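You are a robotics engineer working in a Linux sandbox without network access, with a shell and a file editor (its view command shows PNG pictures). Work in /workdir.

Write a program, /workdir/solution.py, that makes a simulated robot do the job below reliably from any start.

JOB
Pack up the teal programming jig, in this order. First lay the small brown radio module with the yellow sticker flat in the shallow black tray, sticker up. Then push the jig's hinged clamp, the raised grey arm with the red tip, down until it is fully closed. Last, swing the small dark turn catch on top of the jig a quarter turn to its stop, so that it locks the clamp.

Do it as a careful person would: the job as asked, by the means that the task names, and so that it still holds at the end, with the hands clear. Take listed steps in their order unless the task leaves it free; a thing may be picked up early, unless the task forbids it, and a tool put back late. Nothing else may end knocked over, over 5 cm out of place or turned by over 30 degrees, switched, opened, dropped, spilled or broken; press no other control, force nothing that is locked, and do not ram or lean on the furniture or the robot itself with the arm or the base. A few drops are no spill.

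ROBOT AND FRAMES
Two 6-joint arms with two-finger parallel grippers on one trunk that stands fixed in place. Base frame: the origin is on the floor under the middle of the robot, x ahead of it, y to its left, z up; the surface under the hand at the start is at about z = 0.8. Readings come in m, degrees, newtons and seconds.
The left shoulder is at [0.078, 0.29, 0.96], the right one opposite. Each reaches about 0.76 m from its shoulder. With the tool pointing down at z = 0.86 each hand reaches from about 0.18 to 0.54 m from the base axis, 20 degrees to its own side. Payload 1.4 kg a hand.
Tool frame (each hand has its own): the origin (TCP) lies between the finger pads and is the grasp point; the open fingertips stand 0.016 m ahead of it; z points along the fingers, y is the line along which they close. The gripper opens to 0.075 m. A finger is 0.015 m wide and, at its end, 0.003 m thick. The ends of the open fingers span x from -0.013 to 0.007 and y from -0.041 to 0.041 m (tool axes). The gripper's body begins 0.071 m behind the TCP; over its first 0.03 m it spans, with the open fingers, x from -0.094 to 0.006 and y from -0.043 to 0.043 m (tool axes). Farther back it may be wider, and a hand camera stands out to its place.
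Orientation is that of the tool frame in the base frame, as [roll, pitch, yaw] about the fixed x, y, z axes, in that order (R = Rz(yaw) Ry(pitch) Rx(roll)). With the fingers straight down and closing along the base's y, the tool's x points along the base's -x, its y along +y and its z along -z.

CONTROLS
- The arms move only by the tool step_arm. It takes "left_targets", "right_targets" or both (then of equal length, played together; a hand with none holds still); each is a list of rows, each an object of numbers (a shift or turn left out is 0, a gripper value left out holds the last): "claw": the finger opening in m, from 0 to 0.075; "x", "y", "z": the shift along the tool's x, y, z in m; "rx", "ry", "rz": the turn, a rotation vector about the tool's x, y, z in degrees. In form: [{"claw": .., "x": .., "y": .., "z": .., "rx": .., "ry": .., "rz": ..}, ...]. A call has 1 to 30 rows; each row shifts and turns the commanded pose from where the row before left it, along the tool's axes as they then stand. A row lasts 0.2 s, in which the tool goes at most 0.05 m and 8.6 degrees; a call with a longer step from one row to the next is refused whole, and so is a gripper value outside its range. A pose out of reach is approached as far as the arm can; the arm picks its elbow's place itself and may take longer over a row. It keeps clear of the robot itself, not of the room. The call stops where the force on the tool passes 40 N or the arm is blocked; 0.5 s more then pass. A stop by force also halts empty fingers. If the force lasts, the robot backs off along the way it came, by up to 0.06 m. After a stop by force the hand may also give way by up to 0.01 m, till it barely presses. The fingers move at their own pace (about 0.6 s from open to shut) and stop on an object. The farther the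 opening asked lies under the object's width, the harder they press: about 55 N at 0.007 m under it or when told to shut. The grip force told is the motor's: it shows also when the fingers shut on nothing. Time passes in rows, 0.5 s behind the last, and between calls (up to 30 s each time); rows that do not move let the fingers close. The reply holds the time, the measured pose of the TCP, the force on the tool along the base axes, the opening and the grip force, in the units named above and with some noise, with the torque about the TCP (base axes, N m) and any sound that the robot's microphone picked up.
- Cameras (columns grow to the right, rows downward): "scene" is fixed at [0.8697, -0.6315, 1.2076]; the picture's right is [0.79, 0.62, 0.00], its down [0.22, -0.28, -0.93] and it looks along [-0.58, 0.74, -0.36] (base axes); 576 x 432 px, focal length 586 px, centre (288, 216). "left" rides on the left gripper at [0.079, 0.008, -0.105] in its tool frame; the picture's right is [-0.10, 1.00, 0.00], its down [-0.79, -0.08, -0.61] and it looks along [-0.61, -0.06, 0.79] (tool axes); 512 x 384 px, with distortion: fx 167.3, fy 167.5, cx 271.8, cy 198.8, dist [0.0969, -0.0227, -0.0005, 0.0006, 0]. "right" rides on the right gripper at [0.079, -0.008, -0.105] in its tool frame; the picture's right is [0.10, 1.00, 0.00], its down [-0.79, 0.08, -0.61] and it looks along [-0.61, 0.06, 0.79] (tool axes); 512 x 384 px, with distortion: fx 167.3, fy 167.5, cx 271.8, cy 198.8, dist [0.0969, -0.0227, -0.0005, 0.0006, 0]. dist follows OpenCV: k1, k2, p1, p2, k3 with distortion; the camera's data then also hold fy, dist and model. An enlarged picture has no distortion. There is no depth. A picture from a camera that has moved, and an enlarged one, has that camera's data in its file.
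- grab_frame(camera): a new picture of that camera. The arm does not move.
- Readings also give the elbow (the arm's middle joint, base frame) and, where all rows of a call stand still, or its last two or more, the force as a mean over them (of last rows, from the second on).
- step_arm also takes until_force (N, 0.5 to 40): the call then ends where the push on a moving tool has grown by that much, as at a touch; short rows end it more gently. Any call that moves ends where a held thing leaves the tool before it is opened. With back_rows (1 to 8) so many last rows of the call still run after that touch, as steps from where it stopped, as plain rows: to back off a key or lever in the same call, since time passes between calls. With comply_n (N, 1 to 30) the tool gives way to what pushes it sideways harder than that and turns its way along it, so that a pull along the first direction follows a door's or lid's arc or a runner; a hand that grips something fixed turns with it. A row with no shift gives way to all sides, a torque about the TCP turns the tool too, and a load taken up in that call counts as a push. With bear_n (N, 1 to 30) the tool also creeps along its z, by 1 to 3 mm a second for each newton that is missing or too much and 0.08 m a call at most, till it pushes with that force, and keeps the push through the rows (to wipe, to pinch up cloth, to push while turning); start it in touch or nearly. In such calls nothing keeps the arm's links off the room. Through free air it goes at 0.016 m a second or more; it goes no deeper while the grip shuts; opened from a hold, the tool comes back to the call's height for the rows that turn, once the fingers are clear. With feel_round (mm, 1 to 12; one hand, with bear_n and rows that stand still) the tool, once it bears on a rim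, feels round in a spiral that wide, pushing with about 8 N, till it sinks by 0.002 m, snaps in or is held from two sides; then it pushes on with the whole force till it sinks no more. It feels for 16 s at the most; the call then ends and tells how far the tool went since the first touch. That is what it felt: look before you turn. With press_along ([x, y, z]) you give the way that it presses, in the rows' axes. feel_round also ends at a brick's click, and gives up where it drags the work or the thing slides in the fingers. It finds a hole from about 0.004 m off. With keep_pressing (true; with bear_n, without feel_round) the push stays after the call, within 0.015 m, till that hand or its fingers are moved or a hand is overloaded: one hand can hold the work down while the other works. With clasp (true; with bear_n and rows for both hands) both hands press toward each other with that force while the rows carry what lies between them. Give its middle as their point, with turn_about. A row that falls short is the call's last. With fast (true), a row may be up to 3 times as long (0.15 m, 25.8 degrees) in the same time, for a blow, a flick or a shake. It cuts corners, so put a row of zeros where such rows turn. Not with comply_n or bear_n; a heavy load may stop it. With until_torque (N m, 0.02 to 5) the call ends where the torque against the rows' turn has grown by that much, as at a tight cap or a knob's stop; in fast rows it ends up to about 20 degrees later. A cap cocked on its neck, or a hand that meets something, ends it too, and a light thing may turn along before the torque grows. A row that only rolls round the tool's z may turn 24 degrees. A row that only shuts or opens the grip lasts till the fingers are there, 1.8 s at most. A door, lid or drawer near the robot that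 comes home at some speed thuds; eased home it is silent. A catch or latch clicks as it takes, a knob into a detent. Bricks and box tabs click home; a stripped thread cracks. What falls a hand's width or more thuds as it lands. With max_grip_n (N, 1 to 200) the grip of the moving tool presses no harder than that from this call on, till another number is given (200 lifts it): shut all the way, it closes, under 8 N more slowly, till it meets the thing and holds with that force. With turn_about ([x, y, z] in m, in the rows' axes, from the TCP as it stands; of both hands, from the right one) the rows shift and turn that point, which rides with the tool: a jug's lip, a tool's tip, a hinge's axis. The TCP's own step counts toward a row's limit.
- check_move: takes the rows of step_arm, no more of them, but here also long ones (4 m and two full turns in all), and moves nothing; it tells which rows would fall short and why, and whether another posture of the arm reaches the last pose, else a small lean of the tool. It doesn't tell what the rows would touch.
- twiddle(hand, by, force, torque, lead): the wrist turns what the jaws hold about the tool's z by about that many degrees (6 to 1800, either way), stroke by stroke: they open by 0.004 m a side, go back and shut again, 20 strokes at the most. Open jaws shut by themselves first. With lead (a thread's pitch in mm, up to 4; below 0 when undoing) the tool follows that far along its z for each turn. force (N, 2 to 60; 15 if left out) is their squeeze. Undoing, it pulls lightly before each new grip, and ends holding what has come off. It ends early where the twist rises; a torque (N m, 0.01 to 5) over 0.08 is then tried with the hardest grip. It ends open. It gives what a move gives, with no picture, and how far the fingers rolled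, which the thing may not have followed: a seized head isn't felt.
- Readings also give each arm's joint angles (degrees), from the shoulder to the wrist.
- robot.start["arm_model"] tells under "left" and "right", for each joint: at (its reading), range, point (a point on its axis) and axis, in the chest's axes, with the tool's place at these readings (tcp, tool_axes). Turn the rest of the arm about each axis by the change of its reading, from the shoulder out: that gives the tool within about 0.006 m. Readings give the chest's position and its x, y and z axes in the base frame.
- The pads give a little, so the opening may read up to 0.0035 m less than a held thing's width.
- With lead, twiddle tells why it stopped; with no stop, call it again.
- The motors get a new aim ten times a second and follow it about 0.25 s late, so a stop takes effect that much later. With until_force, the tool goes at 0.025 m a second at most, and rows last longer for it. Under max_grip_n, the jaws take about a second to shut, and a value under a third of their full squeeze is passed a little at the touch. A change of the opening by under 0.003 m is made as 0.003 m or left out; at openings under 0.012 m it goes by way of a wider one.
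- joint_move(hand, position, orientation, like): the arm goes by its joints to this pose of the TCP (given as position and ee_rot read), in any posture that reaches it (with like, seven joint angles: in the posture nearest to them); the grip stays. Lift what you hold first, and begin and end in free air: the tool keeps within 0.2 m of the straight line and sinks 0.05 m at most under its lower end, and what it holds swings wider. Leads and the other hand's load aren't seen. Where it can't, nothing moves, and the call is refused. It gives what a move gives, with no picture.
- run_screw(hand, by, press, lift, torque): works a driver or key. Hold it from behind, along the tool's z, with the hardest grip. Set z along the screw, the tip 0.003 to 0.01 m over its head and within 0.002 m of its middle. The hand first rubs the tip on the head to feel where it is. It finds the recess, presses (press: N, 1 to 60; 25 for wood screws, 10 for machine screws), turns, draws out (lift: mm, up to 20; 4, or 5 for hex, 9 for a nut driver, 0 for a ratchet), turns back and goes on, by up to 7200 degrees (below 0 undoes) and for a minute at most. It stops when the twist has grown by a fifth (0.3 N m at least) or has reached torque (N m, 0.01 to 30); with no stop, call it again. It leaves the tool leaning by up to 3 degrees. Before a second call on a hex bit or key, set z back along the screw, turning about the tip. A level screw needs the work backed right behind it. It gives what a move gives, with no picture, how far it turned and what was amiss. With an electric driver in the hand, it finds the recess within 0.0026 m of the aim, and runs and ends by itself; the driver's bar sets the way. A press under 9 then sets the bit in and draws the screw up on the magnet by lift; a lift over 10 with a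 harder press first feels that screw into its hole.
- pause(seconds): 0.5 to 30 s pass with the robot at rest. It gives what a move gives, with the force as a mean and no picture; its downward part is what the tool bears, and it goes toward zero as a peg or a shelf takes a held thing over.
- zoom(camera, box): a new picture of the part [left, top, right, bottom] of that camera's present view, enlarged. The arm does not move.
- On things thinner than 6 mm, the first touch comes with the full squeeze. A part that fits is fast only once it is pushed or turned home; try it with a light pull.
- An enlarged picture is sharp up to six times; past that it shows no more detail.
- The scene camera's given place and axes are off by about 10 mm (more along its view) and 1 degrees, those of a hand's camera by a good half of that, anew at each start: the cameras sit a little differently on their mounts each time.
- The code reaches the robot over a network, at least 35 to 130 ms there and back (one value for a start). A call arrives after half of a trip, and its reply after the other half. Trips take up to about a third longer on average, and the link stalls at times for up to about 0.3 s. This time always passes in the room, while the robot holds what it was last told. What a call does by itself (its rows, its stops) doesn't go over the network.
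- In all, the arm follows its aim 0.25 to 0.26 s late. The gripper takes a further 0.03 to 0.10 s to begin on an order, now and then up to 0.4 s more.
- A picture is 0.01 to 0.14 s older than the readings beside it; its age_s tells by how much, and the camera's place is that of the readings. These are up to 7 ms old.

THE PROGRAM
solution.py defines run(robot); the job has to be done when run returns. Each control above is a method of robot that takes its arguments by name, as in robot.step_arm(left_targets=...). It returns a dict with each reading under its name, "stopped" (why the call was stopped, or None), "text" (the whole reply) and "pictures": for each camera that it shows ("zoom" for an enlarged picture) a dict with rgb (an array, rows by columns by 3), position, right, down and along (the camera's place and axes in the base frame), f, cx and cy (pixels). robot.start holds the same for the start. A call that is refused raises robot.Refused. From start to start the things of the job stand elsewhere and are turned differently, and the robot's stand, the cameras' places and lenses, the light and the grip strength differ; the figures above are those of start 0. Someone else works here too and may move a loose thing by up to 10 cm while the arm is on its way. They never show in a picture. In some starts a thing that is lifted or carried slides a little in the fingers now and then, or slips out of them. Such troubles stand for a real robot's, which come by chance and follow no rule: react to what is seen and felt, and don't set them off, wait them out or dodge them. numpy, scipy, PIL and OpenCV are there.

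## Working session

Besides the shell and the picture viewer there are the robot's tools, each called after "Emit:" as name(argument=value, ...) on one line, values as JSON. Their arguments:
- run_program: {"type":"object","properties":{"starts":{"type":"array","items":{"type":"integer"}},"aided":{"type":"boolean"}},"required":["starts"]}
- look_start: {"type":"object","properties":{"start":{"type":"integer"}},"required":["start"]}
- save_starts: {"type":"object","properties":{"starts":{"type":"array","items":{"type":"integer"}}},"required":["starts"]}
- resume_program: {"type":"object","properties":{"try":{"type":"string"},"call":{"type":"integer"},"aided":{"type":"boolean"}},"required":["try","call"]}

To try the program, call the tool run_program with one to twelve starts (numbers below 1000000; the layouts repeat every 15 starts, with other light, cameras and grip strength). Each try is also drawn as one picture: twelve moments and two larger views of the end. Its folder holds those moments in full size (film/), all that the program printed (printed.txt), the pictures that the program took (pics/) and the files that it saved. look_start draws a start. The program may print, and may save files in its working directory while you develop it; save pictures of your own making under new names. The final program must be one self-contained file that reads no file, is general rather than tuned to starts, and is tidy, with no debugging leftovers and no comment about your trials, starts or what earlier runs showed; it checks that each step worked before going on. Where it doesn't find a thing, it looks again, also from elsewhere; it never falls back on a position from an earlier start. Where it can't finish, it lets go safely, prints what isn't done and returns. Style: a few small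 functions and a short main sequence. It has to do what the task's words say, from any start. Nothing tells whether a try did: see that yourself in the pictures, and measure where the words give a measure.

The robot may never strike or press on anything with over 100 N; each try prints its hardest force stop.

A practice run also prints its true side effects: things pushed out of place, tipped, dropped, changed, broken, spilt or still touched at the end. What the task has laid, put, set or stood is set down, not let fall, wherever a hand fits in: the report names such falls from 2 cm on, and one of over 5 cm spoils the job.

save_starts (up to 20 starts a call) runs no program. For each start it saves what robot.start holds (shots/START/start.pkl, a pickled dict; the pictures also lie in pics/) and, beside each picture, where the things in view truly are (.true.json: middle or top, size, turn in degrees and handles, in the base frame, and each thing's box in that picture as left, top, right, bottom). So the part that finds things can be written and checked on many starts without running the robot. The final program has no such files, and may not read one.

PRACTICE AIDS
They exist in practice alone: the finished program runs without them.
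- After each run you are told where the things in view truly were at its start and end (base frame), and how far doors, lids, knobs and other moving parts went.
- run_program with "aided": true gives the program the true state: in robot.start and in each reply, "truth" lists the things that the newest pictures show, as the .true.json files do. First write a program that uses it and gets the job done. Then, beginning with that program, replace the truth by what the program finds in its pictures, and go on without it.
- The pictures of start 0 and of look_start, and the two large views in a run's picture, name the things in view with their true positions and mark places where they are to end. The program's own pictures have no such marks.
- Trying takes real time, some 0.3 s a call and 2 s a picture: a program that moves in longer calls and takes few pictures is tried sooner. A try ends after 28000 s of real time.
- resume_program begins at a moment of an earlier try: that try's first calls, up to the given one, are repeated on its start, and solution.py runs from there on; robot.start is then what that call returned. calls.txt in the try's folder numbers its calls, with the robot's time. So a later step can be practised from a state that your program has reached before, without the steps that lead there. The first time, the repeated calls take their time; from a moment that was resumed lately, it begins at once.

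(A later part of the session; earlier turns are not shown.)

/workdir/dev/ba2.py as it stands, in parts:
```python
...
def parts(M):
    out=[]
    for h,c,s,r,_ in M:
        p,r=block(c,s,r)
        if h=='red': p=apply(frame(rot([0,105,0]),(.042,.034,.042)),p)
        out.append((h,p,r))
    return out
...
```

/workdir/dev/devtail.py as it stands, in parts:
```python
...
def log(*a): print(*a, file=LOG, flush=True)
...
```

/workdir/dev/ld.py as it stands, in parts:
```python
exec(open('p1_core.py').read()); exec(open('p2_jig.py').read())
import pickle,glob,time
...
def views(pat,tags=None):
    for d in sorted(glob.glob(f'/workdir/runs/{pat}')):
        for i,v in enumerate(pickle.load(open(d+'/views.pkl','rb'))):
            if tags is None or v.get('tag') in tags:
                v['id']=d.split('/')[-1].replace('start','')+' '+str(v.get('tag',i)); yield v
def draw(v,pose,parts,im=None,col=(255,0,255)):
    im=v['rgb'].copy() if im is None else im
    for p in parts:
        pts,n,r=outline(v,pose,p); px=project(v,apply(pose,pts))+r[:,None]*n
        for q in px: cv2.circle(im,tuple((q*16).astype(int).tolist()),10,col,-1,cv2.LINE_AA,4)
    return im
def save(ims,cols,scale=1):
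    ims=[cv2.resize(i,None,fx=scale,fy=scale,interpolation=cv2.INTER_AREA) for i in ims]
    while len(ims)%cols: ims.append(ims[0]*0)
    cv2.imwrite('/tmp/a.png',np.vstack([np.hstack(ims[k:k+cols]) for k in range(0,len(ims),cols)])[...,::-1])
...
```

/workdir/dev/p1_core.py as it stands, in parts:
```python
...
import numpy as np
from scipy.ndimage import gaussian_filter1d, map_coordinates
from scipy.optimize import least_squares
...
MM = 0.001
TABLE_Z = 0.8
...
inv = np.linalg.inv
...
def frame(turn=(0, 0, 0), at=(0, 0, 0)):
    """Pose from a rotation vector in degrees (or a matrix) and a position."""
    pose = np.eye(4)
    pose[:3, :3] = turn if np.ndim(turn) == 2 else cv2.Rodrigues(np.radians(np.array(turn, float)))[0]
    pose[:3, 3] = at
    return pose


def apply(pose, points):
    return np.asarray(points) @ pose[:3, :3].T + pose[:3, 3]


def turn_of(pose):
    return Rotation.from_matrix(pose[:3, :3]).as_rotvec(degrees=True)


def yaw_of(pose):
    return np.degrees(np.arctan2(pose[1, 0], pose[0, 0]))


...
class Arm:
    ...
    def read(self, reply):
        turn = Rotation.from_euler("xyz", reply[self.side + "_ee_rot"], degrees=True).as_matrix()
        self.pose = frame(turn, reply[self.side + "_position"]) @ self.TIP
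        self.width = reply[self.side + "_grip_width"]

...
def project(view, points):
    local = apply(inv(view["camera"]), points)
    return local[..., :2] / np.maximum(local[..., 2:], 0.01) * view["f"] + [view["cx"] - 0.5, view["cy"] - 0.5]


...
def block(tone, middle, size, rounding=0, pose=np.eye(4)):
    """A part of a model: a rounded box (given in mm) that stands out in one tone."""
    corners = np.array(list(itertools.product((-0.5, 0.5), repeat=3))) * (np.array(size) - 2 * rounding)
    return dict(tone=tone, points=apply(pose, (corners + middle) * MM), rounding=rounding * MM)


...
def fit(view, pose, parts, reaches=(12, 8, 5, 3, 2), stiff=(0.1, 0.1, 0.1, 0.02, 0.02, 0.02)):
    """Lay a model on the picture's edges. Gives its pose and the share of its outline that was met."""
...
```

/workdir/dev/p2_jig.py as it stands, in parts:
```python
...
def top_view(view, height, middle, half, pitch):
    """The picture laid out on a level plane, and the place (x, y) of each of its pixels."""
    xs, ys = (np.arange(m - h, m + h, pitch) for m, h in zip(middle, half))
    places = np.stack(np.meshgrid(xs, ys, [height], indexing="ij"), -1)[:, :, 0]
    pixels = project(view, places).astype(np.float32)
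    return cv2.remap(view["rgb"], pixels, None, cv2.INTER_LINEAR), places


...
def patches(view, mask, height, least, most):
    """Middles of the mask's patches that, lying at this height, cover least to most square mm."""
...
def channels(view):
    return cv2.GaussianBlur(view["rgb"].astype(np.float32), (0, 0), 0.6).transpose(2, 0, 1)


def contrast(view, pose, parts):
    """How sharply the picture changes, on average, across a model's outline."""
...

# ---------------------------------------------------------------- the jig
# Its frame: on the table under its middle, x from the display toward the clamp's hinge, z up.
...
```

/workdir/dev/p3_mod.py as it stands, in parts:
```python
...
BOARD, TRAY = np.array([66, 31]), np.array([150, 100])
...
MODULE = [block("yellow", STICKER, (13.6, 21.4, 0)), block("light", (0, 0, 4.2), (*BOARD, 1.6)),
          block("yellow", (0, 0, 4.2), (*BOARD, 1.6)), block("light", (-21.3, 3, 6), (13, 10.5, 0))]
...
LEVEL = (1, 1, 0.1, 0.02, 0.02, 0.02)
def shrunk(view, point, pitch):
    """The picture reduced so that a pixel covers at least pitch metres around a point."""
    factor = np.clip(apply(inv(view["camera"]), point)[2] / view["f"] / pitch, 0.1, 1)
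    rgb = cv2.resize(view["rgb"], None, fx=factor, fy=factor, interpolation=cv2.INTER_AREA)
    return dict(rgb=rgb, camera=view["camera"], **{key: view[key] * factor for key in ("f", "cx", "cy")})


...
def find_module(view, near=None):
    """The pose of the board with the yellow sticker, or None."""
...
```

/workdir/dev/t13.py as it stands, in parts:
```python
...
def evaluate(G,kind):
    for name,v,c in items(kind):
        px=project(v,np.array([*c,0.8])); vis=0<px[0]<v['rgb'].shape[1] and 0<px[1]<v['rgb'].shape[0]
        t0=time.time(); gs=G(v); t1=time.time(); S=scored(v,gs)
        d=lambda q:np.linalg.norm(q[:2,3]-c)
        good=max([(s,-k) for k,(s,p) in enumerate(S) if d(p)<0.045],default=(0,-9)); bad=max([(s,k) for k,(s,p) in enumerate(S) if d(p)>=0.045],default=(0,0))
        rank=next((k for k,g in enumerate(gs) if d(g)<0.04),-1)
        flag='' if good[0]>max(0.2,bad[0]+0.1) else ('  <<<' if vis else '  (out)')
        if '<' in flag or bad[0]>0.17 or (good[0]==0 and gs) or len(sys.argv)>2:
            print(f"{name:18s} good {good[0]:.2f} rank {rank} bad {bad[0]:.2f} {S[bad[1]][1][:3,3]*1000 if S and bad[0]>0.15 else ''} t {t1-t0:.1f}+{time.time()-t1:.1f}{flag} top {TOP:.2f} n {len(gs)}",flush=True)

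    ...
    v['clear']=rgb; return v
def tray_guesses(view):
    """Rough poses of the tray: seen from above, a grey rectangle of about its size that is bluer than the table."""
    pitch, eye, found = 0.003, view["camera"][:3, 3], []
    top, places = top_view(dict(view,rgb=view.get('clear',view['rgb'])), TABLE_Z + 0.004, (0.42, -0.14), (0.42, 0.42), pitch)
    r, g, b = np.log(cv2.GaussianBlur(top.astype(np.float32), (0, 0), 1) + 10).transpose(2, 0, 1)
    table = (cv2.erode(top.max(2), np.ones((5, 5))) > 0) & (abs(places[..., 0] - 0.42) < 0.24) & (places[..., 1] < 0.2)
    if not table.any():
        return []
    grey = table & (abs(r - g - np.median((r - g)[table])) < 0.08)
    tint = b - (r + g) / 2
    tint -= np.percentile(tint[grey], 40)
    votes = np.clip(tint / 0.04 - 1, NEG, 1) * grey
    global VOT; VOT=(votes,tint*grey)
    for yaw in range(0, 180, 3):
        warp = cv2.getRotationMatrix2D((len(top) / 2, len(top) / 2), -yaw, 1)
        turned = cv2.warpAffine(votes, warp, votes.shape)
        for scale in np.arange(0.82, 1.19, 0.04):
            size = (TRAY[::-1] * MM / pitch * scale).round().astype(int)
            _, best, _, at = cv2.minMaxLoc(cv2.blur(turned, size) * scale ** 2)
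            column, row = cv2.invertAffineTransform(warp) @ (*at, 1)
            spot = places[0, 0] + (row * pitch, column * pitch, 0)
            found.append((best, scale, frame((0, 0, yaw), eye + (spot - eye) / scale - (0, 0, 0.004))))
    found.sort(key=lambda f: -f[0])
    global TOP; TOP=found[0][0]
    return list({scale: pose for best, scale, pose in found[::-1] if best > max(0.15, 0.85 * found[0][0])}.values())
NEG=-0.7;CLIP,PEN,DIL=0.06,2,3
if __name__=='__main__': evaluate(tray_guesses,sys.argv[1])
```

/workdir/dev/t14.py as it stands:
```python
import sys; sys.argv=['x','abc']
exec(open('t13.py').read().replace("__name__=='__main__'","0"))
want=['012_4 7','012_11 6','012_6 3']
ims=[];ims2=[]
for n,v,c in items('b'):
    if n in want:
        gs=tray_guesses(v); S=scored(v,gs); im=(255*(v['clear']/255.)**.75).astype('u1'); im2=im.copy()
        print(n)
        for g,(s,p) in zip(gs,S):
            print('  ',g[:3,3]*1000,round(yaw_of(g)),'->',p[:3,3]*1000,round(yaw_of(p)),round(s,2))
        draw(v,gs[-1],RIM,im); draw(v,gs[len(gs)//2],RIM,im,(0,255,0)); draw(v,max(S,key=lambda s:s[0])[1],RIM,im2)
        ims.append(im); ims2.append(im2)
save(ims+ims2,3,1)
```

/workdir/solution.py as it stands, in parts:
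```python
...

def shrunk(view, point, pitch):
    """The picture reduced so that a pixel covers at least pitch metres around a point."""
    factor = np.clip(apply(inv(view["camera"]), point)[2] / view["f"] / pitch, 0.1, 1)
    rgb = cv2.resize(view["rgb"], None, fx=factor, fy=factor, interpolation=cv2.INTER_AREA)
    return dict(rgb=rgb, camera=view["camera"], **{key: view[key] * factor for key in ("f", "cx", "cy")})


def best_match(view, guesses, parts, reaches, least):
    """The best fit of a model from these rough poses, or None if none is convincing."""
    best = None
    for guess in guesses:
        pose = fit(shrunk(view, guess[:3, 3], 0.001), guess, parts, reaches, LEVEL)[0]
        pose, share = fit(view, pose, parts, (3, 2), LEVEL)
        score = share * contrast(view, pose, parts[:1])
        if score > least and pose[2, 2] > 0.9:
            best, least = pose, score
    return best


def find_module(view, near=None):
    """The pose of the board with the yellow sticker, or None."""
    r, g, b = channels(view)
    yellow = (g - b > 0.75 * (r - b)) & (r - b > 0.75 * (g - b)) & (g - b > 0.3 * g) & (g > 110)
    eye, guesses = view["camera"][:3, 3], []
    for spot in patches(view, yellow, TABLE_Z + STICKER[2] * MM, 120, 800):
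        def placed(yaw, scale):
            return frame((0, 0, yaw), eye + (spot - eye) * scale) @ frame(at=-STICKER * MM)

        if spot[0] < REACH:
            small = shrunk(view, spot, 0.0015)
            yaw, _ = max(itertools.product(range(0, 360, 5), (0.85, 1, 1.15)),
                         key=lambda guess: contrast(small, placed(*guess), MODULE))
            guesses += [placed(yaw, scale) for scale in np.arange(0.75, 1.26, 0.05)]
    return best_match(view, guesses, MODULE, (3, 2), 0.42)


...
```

View /tmp/a.png

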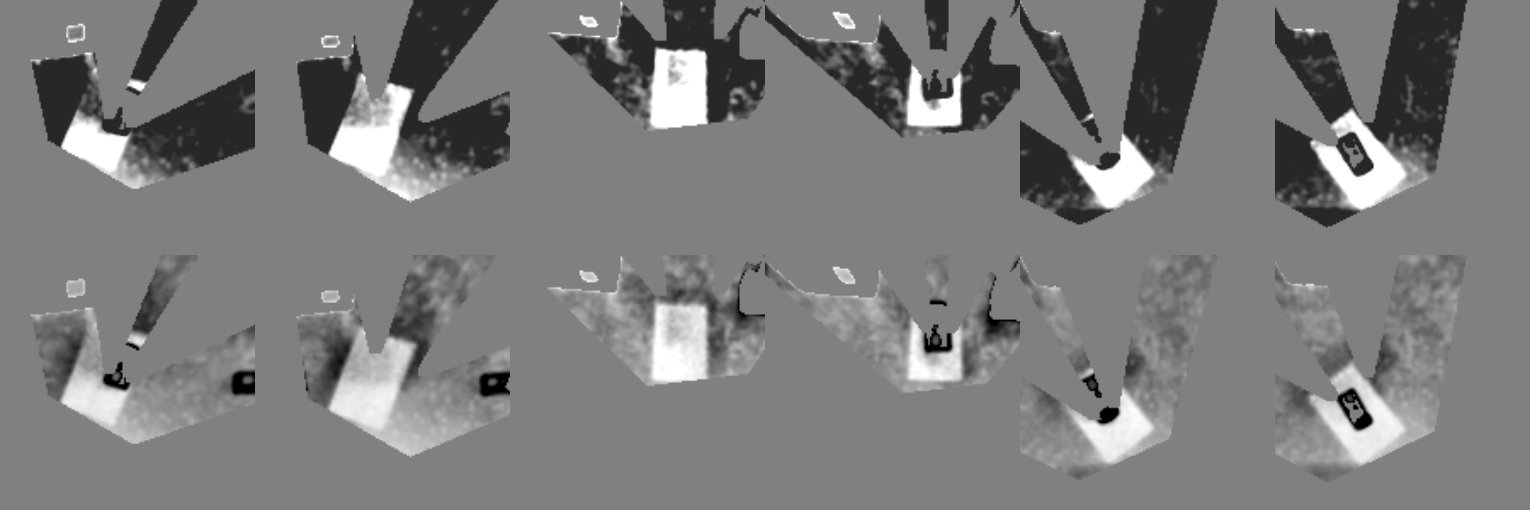

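```bash
cd /workdir/dev; python - <<'EOF'
s=open('t13.py').read()
a=s.index('def tray_guesses'); b=s.index("NEG=-0.7")
s=s[:a]+'''def tray_guesses(view):
    """Rough poses of the tray: seen from above, a grey rectangle of about its size that is bluer than the table."""
    pitch, eye, found = 0.003, view["camera"][:3, 3], []
    top, places = top_view(dict(view,rgb=view.get('clear',view['rgb'])), TABLE_Z + 0.004, (0.42, -0.14), (0.42, 0.42), pitch)
    r, g, b = np.log(cv2.GaussianBlur(top.astype(np.float32), (0, 0), 0.8) + 10).transpose(2, 0, 1)
    table = (cv2.erode(top.max(2), np.ones((3, 3))) > 0) & (abs(places[..., 0] - 0.42) < 0.24) & (places[..., 1] < 0.2)
    warm, tint = (tone - np.median(np.r_[tone[table], 0]) for tone in (r - g, b - (r + g) / 2))
    grey = cv2.erode((table & (abs(warm) < 0.08) & (tint > -0.12)).astype(np.uint8), np.ones((3, 3)))
    tint[grey == 0] = np.nan
    for yaw in range(0, 180, 3):
        warp = cv2.getRotationMatrix2D((len(top) / 2, len(top) / 2), -yaw, 1)
        turned = cv2.warpAffine(tint, warp, tint.shape, borderValue=np.nan)
        steps = [np.clip(np.nan_to_num(np.roll(turned, 2, axis) - np.roll(turned, -2, axis)) / 0.07, -1, 1) for axis in (0, 1)]
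        ends, sides = cv2.blur(steps[0], (29, 3)), cv2.blur(steps[1], (3, 43))
        for scale in np.arange(0.8, 1.21, 0.04):
            length, width = (TRAY * MM / pitch * scale / 2).round().astype(int)
            score = sum(way * (np.roll(ends, -way * length, 0) + np.roll(sides, -way * width, 1)) for way in (-1, 1))
            _, best, _, at = cv2.minMaxLoc(score)
            column, row = cv2.invertAffineTransform(warp) @ (*at, 1)
            spot = places[0, 0] + (row * pitch, column * pitch, 0)
            found.append((best, scale, frame((0, 0, yaw), eye + (spot - eye) / scale - (0, 0, 0.004))))
    found.sort(key=lambda f: -f[0])
    global TOP; TOP=found[0][0]
    return list({scale: pose for best, scale, pose in found[::-1] if best > max(1, 0.85 * found[0][0])}.values())
'''+s[b:]
s=s.replace("rank=next(","k0=max(range(len(S)),key=lambda k:S[k][0],default=None)\n        rank=next(").replace("if '<' in flag or","if '<' in flag or (vis and TOP<1.8) or (not vis and TOP>0.8) or")
open('t13.py','w').write(s)
EOF
(python t13.py ab > /tmp/o1.txt &  python t13.py cs > /tmp/o2.txt; wait); cat /tmp/o1.txt /tmp/o2.txt;  python t14.py 
```

```text
010_12 survey2     good 0.00 rank -1 bad 0.01  t 0.3+0.3  (out) top 1.08 n 4
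010_14 mod90       good 0.00 rank -1 bad 0.00  t 0.3+0.0  (out) top 0.82 n 0
010_2 survey2      good 0.23 rank 1 bad 0.15  t 0.3+0.5  <<< top 2.12 n 8
010_2 mod90        good 0.00 rank -1 bad -0.00  t 0.3+0.1  (out) top 1.45 n 5
010_2 mod35        good 0.00 rank -1 bad 0.00  t 0.2+0.0  (out) top 0.85 n 0
010_4 mod90        good 0.00 rank -1 bad 0.02  t 0.4+1.2  (out) top 1.10 n 11
010_4 mod35        good 0.00 rank -1 bad 0.02  t 0.4+1.1  (out) top 1.16 n 10
010_9 survey2      good 0.13 rank 0 bad 0.10  t 0.4+0.9  (out) top 1.89 n 11
010_9 mod90        good 0.00 rank -1 bad 0.01  t 0.4+0.6  (out) top 1.15 n 7
010_9 mod35        good 0.00 rank -1 bad 0.00  t 0.3+0.0  (out) top 0.99 n 0
012_4 5            good 0.10 rank 1 bad 0.09  t 0.4+1.1  <<< top 1.54 n 11
012_4 6            good 0.04 rank 0 bad 0.05  t 0.3+1.0  (out) top 1.12 n 11
012_4 7            good 0.53 rank 0 bad 0.00  t 0.4+0.5 top 1.66 n 5
6r                 good 0.00 rank -1 bad 0.02  t 0.3+0.7  <<< top 1.34 n 11
7r                 good 0.15 rank 0 bad 0.00  t 0.2+0.3  <<< top 2.70 n 4
11r                good 0.13 rank 0 bad 0.00  t 0.4+0.3  <<< top 2.61 n 3
14r                good 0.14 rank 0 bad 0.00  t 0.5+1.1  <<< top 2.20 n 11
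15r                good 0.12 rank 0 bad 0.00  t 0.4+0.7  <<< top 2.55 n 6
21r                good 0.11 rank 1 bad 0.00  t 0.4+0.5  <<< top 1.80 n 5
22r                good 0.20 rank 0 bad 0.00  t 0.4+0.4  <<< top 2.57 n 4
0s                 good 0.80 rank 1 bad 0.00  t 0.4+0.4 top 1.64 n 4
7s                 good 0.64 rank 2 bad 0.32 [567.15  -8.75 686.18] t 0.2+0.6 top 2.90 n 7
15s                good 0.00 rank 0 bad 0.88 [ 332.9  -159.15  785.74] t 0.4+0.3  <<< top 2.08 n 4
012_4 7
   [410.16 -53.91 815.67] 159 -> [415.24 -53.12 799.53] 158 0.52
   [413.59 -54.95 812.17] 159 -> [415.25 -53.11 799.57] 158 0.52
   [426.62 -55.78 800.  ] 159 -> [421.21 -55.15 799.15] 159 0.23
   [414.69 -55.08 808.41] 159 -> [415.24 -53.12 799.56] 158 0.52
   [419.6  -53.55 804.37] 159 -> [418.34 -54.3  799.76] 158 0.53
012_6 3
   [ 492.49 -166.13  780.83] 0 -> [ 484.99 -169.51  782.81] -1 0.64
   [ 483.61 -167.53  787.78] 0 -> [ 485.03 -169.51  782.75] -1 0.64
   [ 461.09 -173.97  805.41] 0 -> [ 485.02 -169.49  782.75] -1 0.63
   [ 468. -173.  800.] 0 -> [ 485.02 -169.5   782.76] -1 0.64
   [ 475.48 -171.94  794.14] 0 -> [ 485.   -169.51  782.79] -1 0.64
012_11 6
   [348.15 -21.31 804.29] 42 -> [349.79 -22.5  797.05] 38 0.68
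   [347.04 -21.7  795.36] 42 -> [349.79 -22.5  797.04] 38 0.68
   [346.21 -23.25 808.25] 39 -> [349.79 -22.51 797.04] 38 0.68
   [349.73 -21.61 800.  ] 42 -> [349.79 -22.51 797.04] 38 0.68
```

```bash
cd /workdir/dev; cat > t12.py <<'EOF'
exec(open('ld.py').read()); exec(open('p3_mod.py').read())
V=list(views('012_start6'))+list(views('012_start4')); ims=[]
for k in (4,5,9,15):
    v=V[k]; p=find_module(v); c=project(v,p[:3,3]).astype(int)
    K=3; big=dict(rgb=cv2.resize((255*(v['rgb']/255.)**.75).astype('u1'),None,fx=K,fy=K,interpolation=cv2.INTER_CUBIC),camera=v['camera'],f=v['f']*K,cx=v['cx']*K,cy=v['cy']*K)
    im=draw(big,p,MODULE); ims.append(im[max(c[1]*K-240,0):max(c[1]*K-240,0)+480,c[0]*K-190:c[0]*K+190]); print(k,p[:3,3]*1000,turn_of(p),v['f'])
    for z in (-20,-15,-10,-5,0,5):
        e=v['camera'][:3,3]; g=frame((0,0,yaw_of(p)),e+(p[:3,3]-e)*(e[2]-p[2,3]-z*MM)/(e[2]-p[2,3]))
        q=fit(shrunk(v,g[:3,3],0.001),g,MODULE,(3,2),LEVEL)[0]; q,s=fit(v,q,MODULE,(3,2),LEVEL); print('   ',z,q[:3,3]*1000,turn_of(frame((0,0,-yaw_of(q)))@q)[:2],round(s,2),round(contrast(v,q,MODULE[:1]),2),round(contrast(v,q,MODULE),2))
save(ims,4,1)
EOF
python t12.py
```

```text
4 [485.52  44.18 796.12] [-0.91  5.76  2.45] 382.2
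    -20 [491.67  43.82 788.41] [-0.62  2.55] 0.72 0.91 0.54
    -15 [491.27  43.85 788.93] [-0.77  2.8 ] 0.74 0.91 0.54
    -10 [486.22  44.13 795.26] [-0.9  5.5] 0.85 0.95 0.7
    -5 [485.29  44.23 796.44] [-0.67  5.87] 0.9 0.95 0.73
    0 [480.01  44.06 798.4 ] [-0.52  0.17] 0.7 0.81 0.57
    5 [480.03  44.05 798.4 ] [-0.63  0.16] 0.69 0.82 0.57
5 [499.88  46.97 783.35] [-0.22  0.64  2.77] 381.0
    -20 [502.86  47.37 781.56] [-0.12  1.15] 0.52 0.85 0.44
    -15 [500.21  47.08 783.03] [0.1  0.56] 0.69 0.82 0.59
    -10 [500.14  47.06 783.09] [0.02 0.59] 0.68 0.82 0.59
    -5 [500.11  47.04 783.12] [0.  0.6] 0.68 0.82 0.59
    0 [500.17  47.05 783.07] [-0.01  0.57] 0.69 0.82 0.59
    5 [500.27  47.07 783.01] [-0.03  0.53] 0.69 0.82 0.59
9 [ 474.34 -168.35  795.22] [-0.39  5.72  0.82] 268.2
    -20 [ 480.2  -168.77  787.69] [-0.22  2.22] 0.71 0.89 0.53
    -15 [ 479.97 -168.75  787.97] [-0.17  2.4 ] 0.71 0.9 0.53
    -10 [ 475.86 -168.49  793.24] [-0.53  4.92] 0.76 0.92 0.63
    -5 [ 474.72 -168.39  794.75] [-0.4   5.54] 0.82 0.93 0.69
    0 [ 467.86 -168.32  798.78] [-0.13  0.8 ] 0.71 0.89 0.58
    5 [ 467.9  -168.33  798.72] [-0.17  0.82] 0.7 0.88 0.58
15 [426.28  64.36 806.9 ] [-2.3   2.27 10.77] 382.5
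    -20 [426.27  64.35 806.88] [-2.19  2.55] 0.93 0.96 0.81
    -15 [426.27  64.36 806.92] [-2.08  2.49] 0.92 0.96 0.81
    -10 [426.28  64.36 806.9 ] [-2.06  2.48] 0.92 0.96 0.81
    -5 [426.28  64.36 806.9 ] [-2.08  2.48] 0.92 0.96 0.81
    0 [426.31  64.36 806.88] [-1.98  2.39] 0.92 0.96 0.81
    5 [426.3   64.38 806.9 ] [-1.98  2.39] 0.91 0.96 0.81
```

View /tmp/a.png

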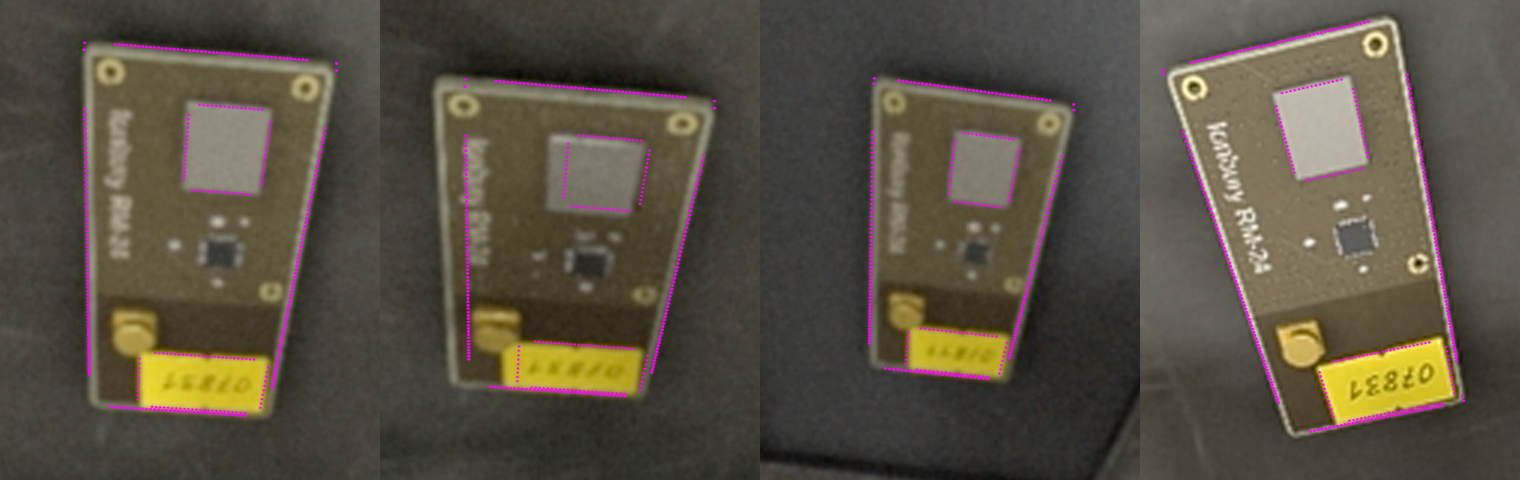

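```bash
cd /workdir/dev; cp p3_mod.py old/p3_mod_v2.py; cat > p3_mod.py <<'EOF'


# ---------------------------------------------------------------- the module and the tray
# Their frames: on the table under their middles, x along their length (the module's toward its sticker).

BOARD, TRAY = np.array([66, 31]), np.array([146.5, 96.5])
STICKER = np.array([25.5, 3.5, 5])
MODULE = [block("yellow", STICKER, (13.6, 21.4, 0)), block("light", (0, 0, 4.2), (*BOARD, 1.6)),
          block("yellow", (0, 0, 4.2), (*BOARD, 1.6)), block("light", (-21.3, 3, 6), (13, 10.5, 0))]
RIM = [block("dark", (0, 0, 4), (*TRAY, 8))]
REACH = 0.7


def find_module(view, near=None):
    """The pose of the board with the yellow sticker, or None."""
    r, g, b = channels(view)
    yellow = (g - b > 0.75 * (r - b)) & (r - b > 0.75 * (g - b)) & (g - b > 0.3 * g) & (g > 110)
    eye, guesses = view["camera"][:3, 3], []
    for spot in patches(view, yellow, TABLE_Z + STICKER[2] * MM, 120, 800):
        def placed(yaw, scale):
            return frame((0, 0, yaw), eye + (spot - eye) * scale) @ frame(at=-STICKER * MM)

        if spot[0] < REACH:
            small = shrunk(view, spot, 0.0015)
            yaw, _ = max(itertools.product(range(0, 360, 5), (0.85, 1, 1.15)),
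                         key=lambda guess: contrast(small, placed(*guess), MODULE))
            guesses += [placed(yaw, scale) for scale in np.arange(0.75, 1.26, 0.05)]
    return best_match(view, guesses, near, MODULE, 0.42)


def find_tray(view, near=None):
    """The pose of the tray, or None. From above it is a grey rectangle, a little bluer than the table."""
    pitch, eye, found = 0.003, view["camera"][:3, 3], []
    top, places = top_view(view, TABLE_Z + 0.004, (0.42, -0.14), 0.42, pitch)
    r, g, b = np.log(cv2.GaussianBlur(top.astype(np.float32), (0, 0), 0.8) + 10).transpose(2, 0, 1)
    table = (minimum_filter(top.max(2), 3) > 0) & (abs(places[..., 0] - 0.42) < 0.24) & (places[..., 1] < 0.2)
    warm, tint = (tone - np.median(np.r_[tone[table], 0]) for tone in (r - g, b - (r + g) / 2))
    tint[~minimum_filter(table & (abs(warm) < 0.08) & (tint > -0.12), 3)] = np.nan
    for yaw in range(0, 180, 3):
        warp = cv2.getRotationMatrix2D((len(top) / 2, len(top) / 2), -yaw, 1)
        turned = cv2.warpAffine(tint, warp, tint.shape, borderValue=np.nan)
        steps = [np.nan_to_num(np.roll(turned, 2, axis) - np.roll(turned, -2, axis)) / 0.07 for axis in (0, 1)]
        ends, sides = cv2.blur(steps[0].clip(-1, 1), (29, 3)), cv2.blur(steps[1].clip(-1, 1), (3, 43))
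        for scale in np.arange(0.8, 1.25, 0.04):
            length, width = (TRAY * MM / pitch * scale / 2).round().astype(int)
            score = sum(way * (np.roll(ends, -way * length, 0) + np.roll(sides, -way * width, 1)) for way in (-1, 1))
            _, best, _, at = cv2.minMaxLoc(score)
            column, row = cv2.invertAffineTransform(warp) @ (*at, 1)
            spot = places[0, 0] + (row * pitch, column * pitch, 0)
            found.append((best, scale, frame((0, 0, yaw), eye + (spot - eye) / scale - (0, 0, 0.004))))
    found.sort(key=lambda f: f[0])
    guesses = {scale: pose for best, scale, pose in found if best > max(1, 0.85 * found[-1][0])}
    return best_match(view, list(guesses.values()), near, RIM, 0.18 if near is None else 0.3)
EOF
cp p2_jig.py old/p2_jig_v2.py; cp p1_core.py old/p1_core_v2.py
python - <<'EOF'
s=open('p2_jig.py').read()
head=s[:s.index("# ---------------------------------------------------------------- the jig")]
head=head.replace('''    """The picture laid out on a level plane, and the place (x, y) of each of its pixels."""
    xs, ys = (np.arange(m - h, m + h, pitch) for m, h in zip(middle, half))
    places = np.stack(np.meshgrid(xs, ys, [height], indexing="ij"), -1)[:, :, 0]
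    pixels = project(view, places).astype(np.float32)
    return cv2.remap(view["rgb"], pixels, None, cv2.INTER_LINEAR), places
''','''    """The picture, without the fingers, laid out on a level plane, and the place of each of its pixels."""
    rgb = view["rgb"].copy()
    for finger in view["fingers"]:
        cv2.fillConvexPoly(rgb, cv2.convexHull(project(view, finger).astype(np.int32)), 0)
    xs, ys = (m + np.arange(-half, half, pitch) for m in middle)
    places = np.stack(np.meshgrid(xs, ys, [height], indexing="ij"), -1)[:, :, 0]
    return cv2.remap(rgb, project(view, places).astype(np.float32), None, cv2.INTER_LINEAR), places
''')
head=head.rstrip()+'''


def shrunk(view, point, pitch):
    """The picture reduced so that a pixel covers at least pitch metres around a point."""
    factor = np.clip(apply(inv(view["camera"]), point)[2] / view["f"] / pitch, 0.1, 1)
    rgb = cv2.resize(view["rgb"], None, fx=factor, fy=factor, interpolation=cv2.INTER_AREA)
    return dict(rgb=rgb, camera=view["camera"], **{key: view[key] * factor for key in ("f", "cx", "cy")})


def best_match(view, guesses, near, parts, least):
    """The best fit of a thing on the table from these rough poses and its last one; None if none is convincing."""
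    best, level, eye_z = None, (1, 1, 0.1, 0.02, 0.02, 0.02), view["camera"][2, 3]
    for guess, reaches in itertools.product(guesses + ([] if near is None else [near]), ((3, 2), (12, 8, 5, 3, 2))):
        pose = fit(shrunk(view, guess[:3, 3], 0.001), guess, parts, reaches, level)[0]
        pose, share = fit(view, pose, parts, (3, 2), level)
        score = share * contrast(view, pose, parts[:1])
        if score > least and pose[2, 2] > 0.97 and abs(pose[2, 3] - TABLE_Z) < 0.01 + 0.17 * (eye_z - TABLE_Z):
            best, least = pose, score
    return best
'''
open('p2_find.py','w').write(head)
s=open('p1_core.py').read()
s=s.replace("import gaussian_filter1d, map_coordinates","import gaussian_filter1d, map_coordinates, minimum_filter")
open('p1_core.py','w').write(s)
s=open('ld.py').read().replace("p2_jig.py","p2_find.py"); open('ld.py','w').write(s)
EOF
cat > t16.py <<'EOF'
exec(open('ld.py').read()); exec(open('p3_mod.py').read())
HULL=np.array([[-8,-1,2],[8,-1,2],[8,4,2],[-75,-1,-80],[8,-1,-80],[8,32,-80],[-75,32,-80]])*MM
def sh(p): return "None" if p is None else f"{p[:3,3]/MM} tilt {turn_of(frame((0,0,-yaw_of(p)))@p)[:2]} yaw {yaw_of(p):.0f}"
for s in (6,4,11):
    nm=nt=None
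    for k,v in enumerate(views(f'012_start{s}')):
        if k<2 or (s,k)==(4,2): continue
        w=0.031 if (s,k) in ((4,7),(6,7),(6,8),(11,6)) else 0.075 if k<3 or (s,k)==(4,3) else 0.045 if (s,k) in ((6,9),(11,7)) else 0.055
        v['fingers']=[apply(v['hand'],(HULL+(0,w/2,0))*(1,side,1)) for side in (1,-1)]
        t0=time.time(); m=find_module(v,nm); t1=time.time(); t=find_tray(v,nt)
        print(s,k,sh(m),'|',sh(t),f'{t1-t0:.1f} {time.time()-t1:.1f}', '' if m is None or t is None else (inv(t)@m)[:3,3]/MM)
        nm=m if m is not None else nm; nt=t if t is not None else nt
EOF
python t16.py
```

```text
6 2 [490.09  40.39 772.05] tilt [0.28 1.09] yaw 1 | [ 479.87 -191.29  766.97] tilt [0.36 0.21] yaw 0 4.7 0.7 [ 10.69 231.69   3.66]
6 3 None | [ 481.42 -170.68  787.99] tilt [1.02 3.44] yaw -0 3.8 1.3 
6 4 [485.3   44.24 796.42] tilt [-0.73  5.89] yaw 3 | None 4.7 0.4 
6 5 [487.51  44.09 794.21] tilt [-0.35  5.11] yaw 3 | None 4.8 0.4 
6 6 [491.57  43.6  794.75] tilt [-0.27  4.69] yaw 2 | None 2.4 0.3 
6 7 None | [ 484.36 -172.47  788.2 ] tilt [-1.09 -3.2 ] yaw 180 1.8 1.2 
6 8 None | [ 484.51 -170.78  788.38] tilt [1.26 3.85] yaw 0 2.4 1.3 
6 9 [ 474.05 -168.36  795.56] tilt [-0.38  5.96] yaw 1 | [ 481.81 -167.72  788.41] tilt [1.25 3.78] yaw 0 6.2 1.0 [-8.22 -0.48  6.64]
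4 3 [431.78  67.42 786.31] tilt [0.3  0.64] yaw 6 | [386.17 -99.78 796.66] tilt [-0.64 -2.6 ] yaw 156 1.9 0.9 [  25.37 -171.23  -13.43]
4 4 None | [403.73 -75.17 803.37] tilt [1.92 2.11] yaw 159 0.2 0.7 
4 5 [426.31  64.37 806.88] tilt [-1.89  2.35] yaw 11 | None 1.9 1.8 
4 6 [423.8   62.76 804.75] tilt [-2.89  1.66] yaw 11 | None 1.8 1.3 
4 7 None | [412.59 -52.37 803.76] tilt [1.89 2.29] yaw 158 4.4 0.8 
11 2 [491.55  82.49 804.87] tilt [ 0.04 -0.24] yaw 166 | [349.87 -28.49 797.84] tilt [-0.47  0.22] yaw 40 3.7 0.7 [179.87  -5.02   7.69]
11 3 [505.38  95.88 794.84] tilt [ 0.03 -0.24] yaw 164 | [345.7  -22.33 800.55] tilt [1.05 0.09] yaw 38 2.0 0.9 [198.6   -5.68  -5.29]
11 4 [494.54  97.44 803.41] tilt [-0.31 -3.38] yaw 165 | None 2.3 0.5 
11 5 [495.22  97.61 801.58] tilt [ 0.25 -2.83] yaw 165 | None 2.4 0.4 
11 6 [351.41 -19.89 820.69] tilt [-0.03 -1.46] yaw -150 | [347.02 -23.48 800.78] tilt [1.21 0.19] yaw 38 1.9 0.6 [ 5.61  0.52 19.91]
11 7 [349.72 -14.87 808.17] tilt [-0.08 -3.09] yaw -150 | [345.12 -17.03 800.8 ] tilt [0.99 0.08] yaw 39 1.7 0.7 [ 4.93 -1.05  7.39]
```

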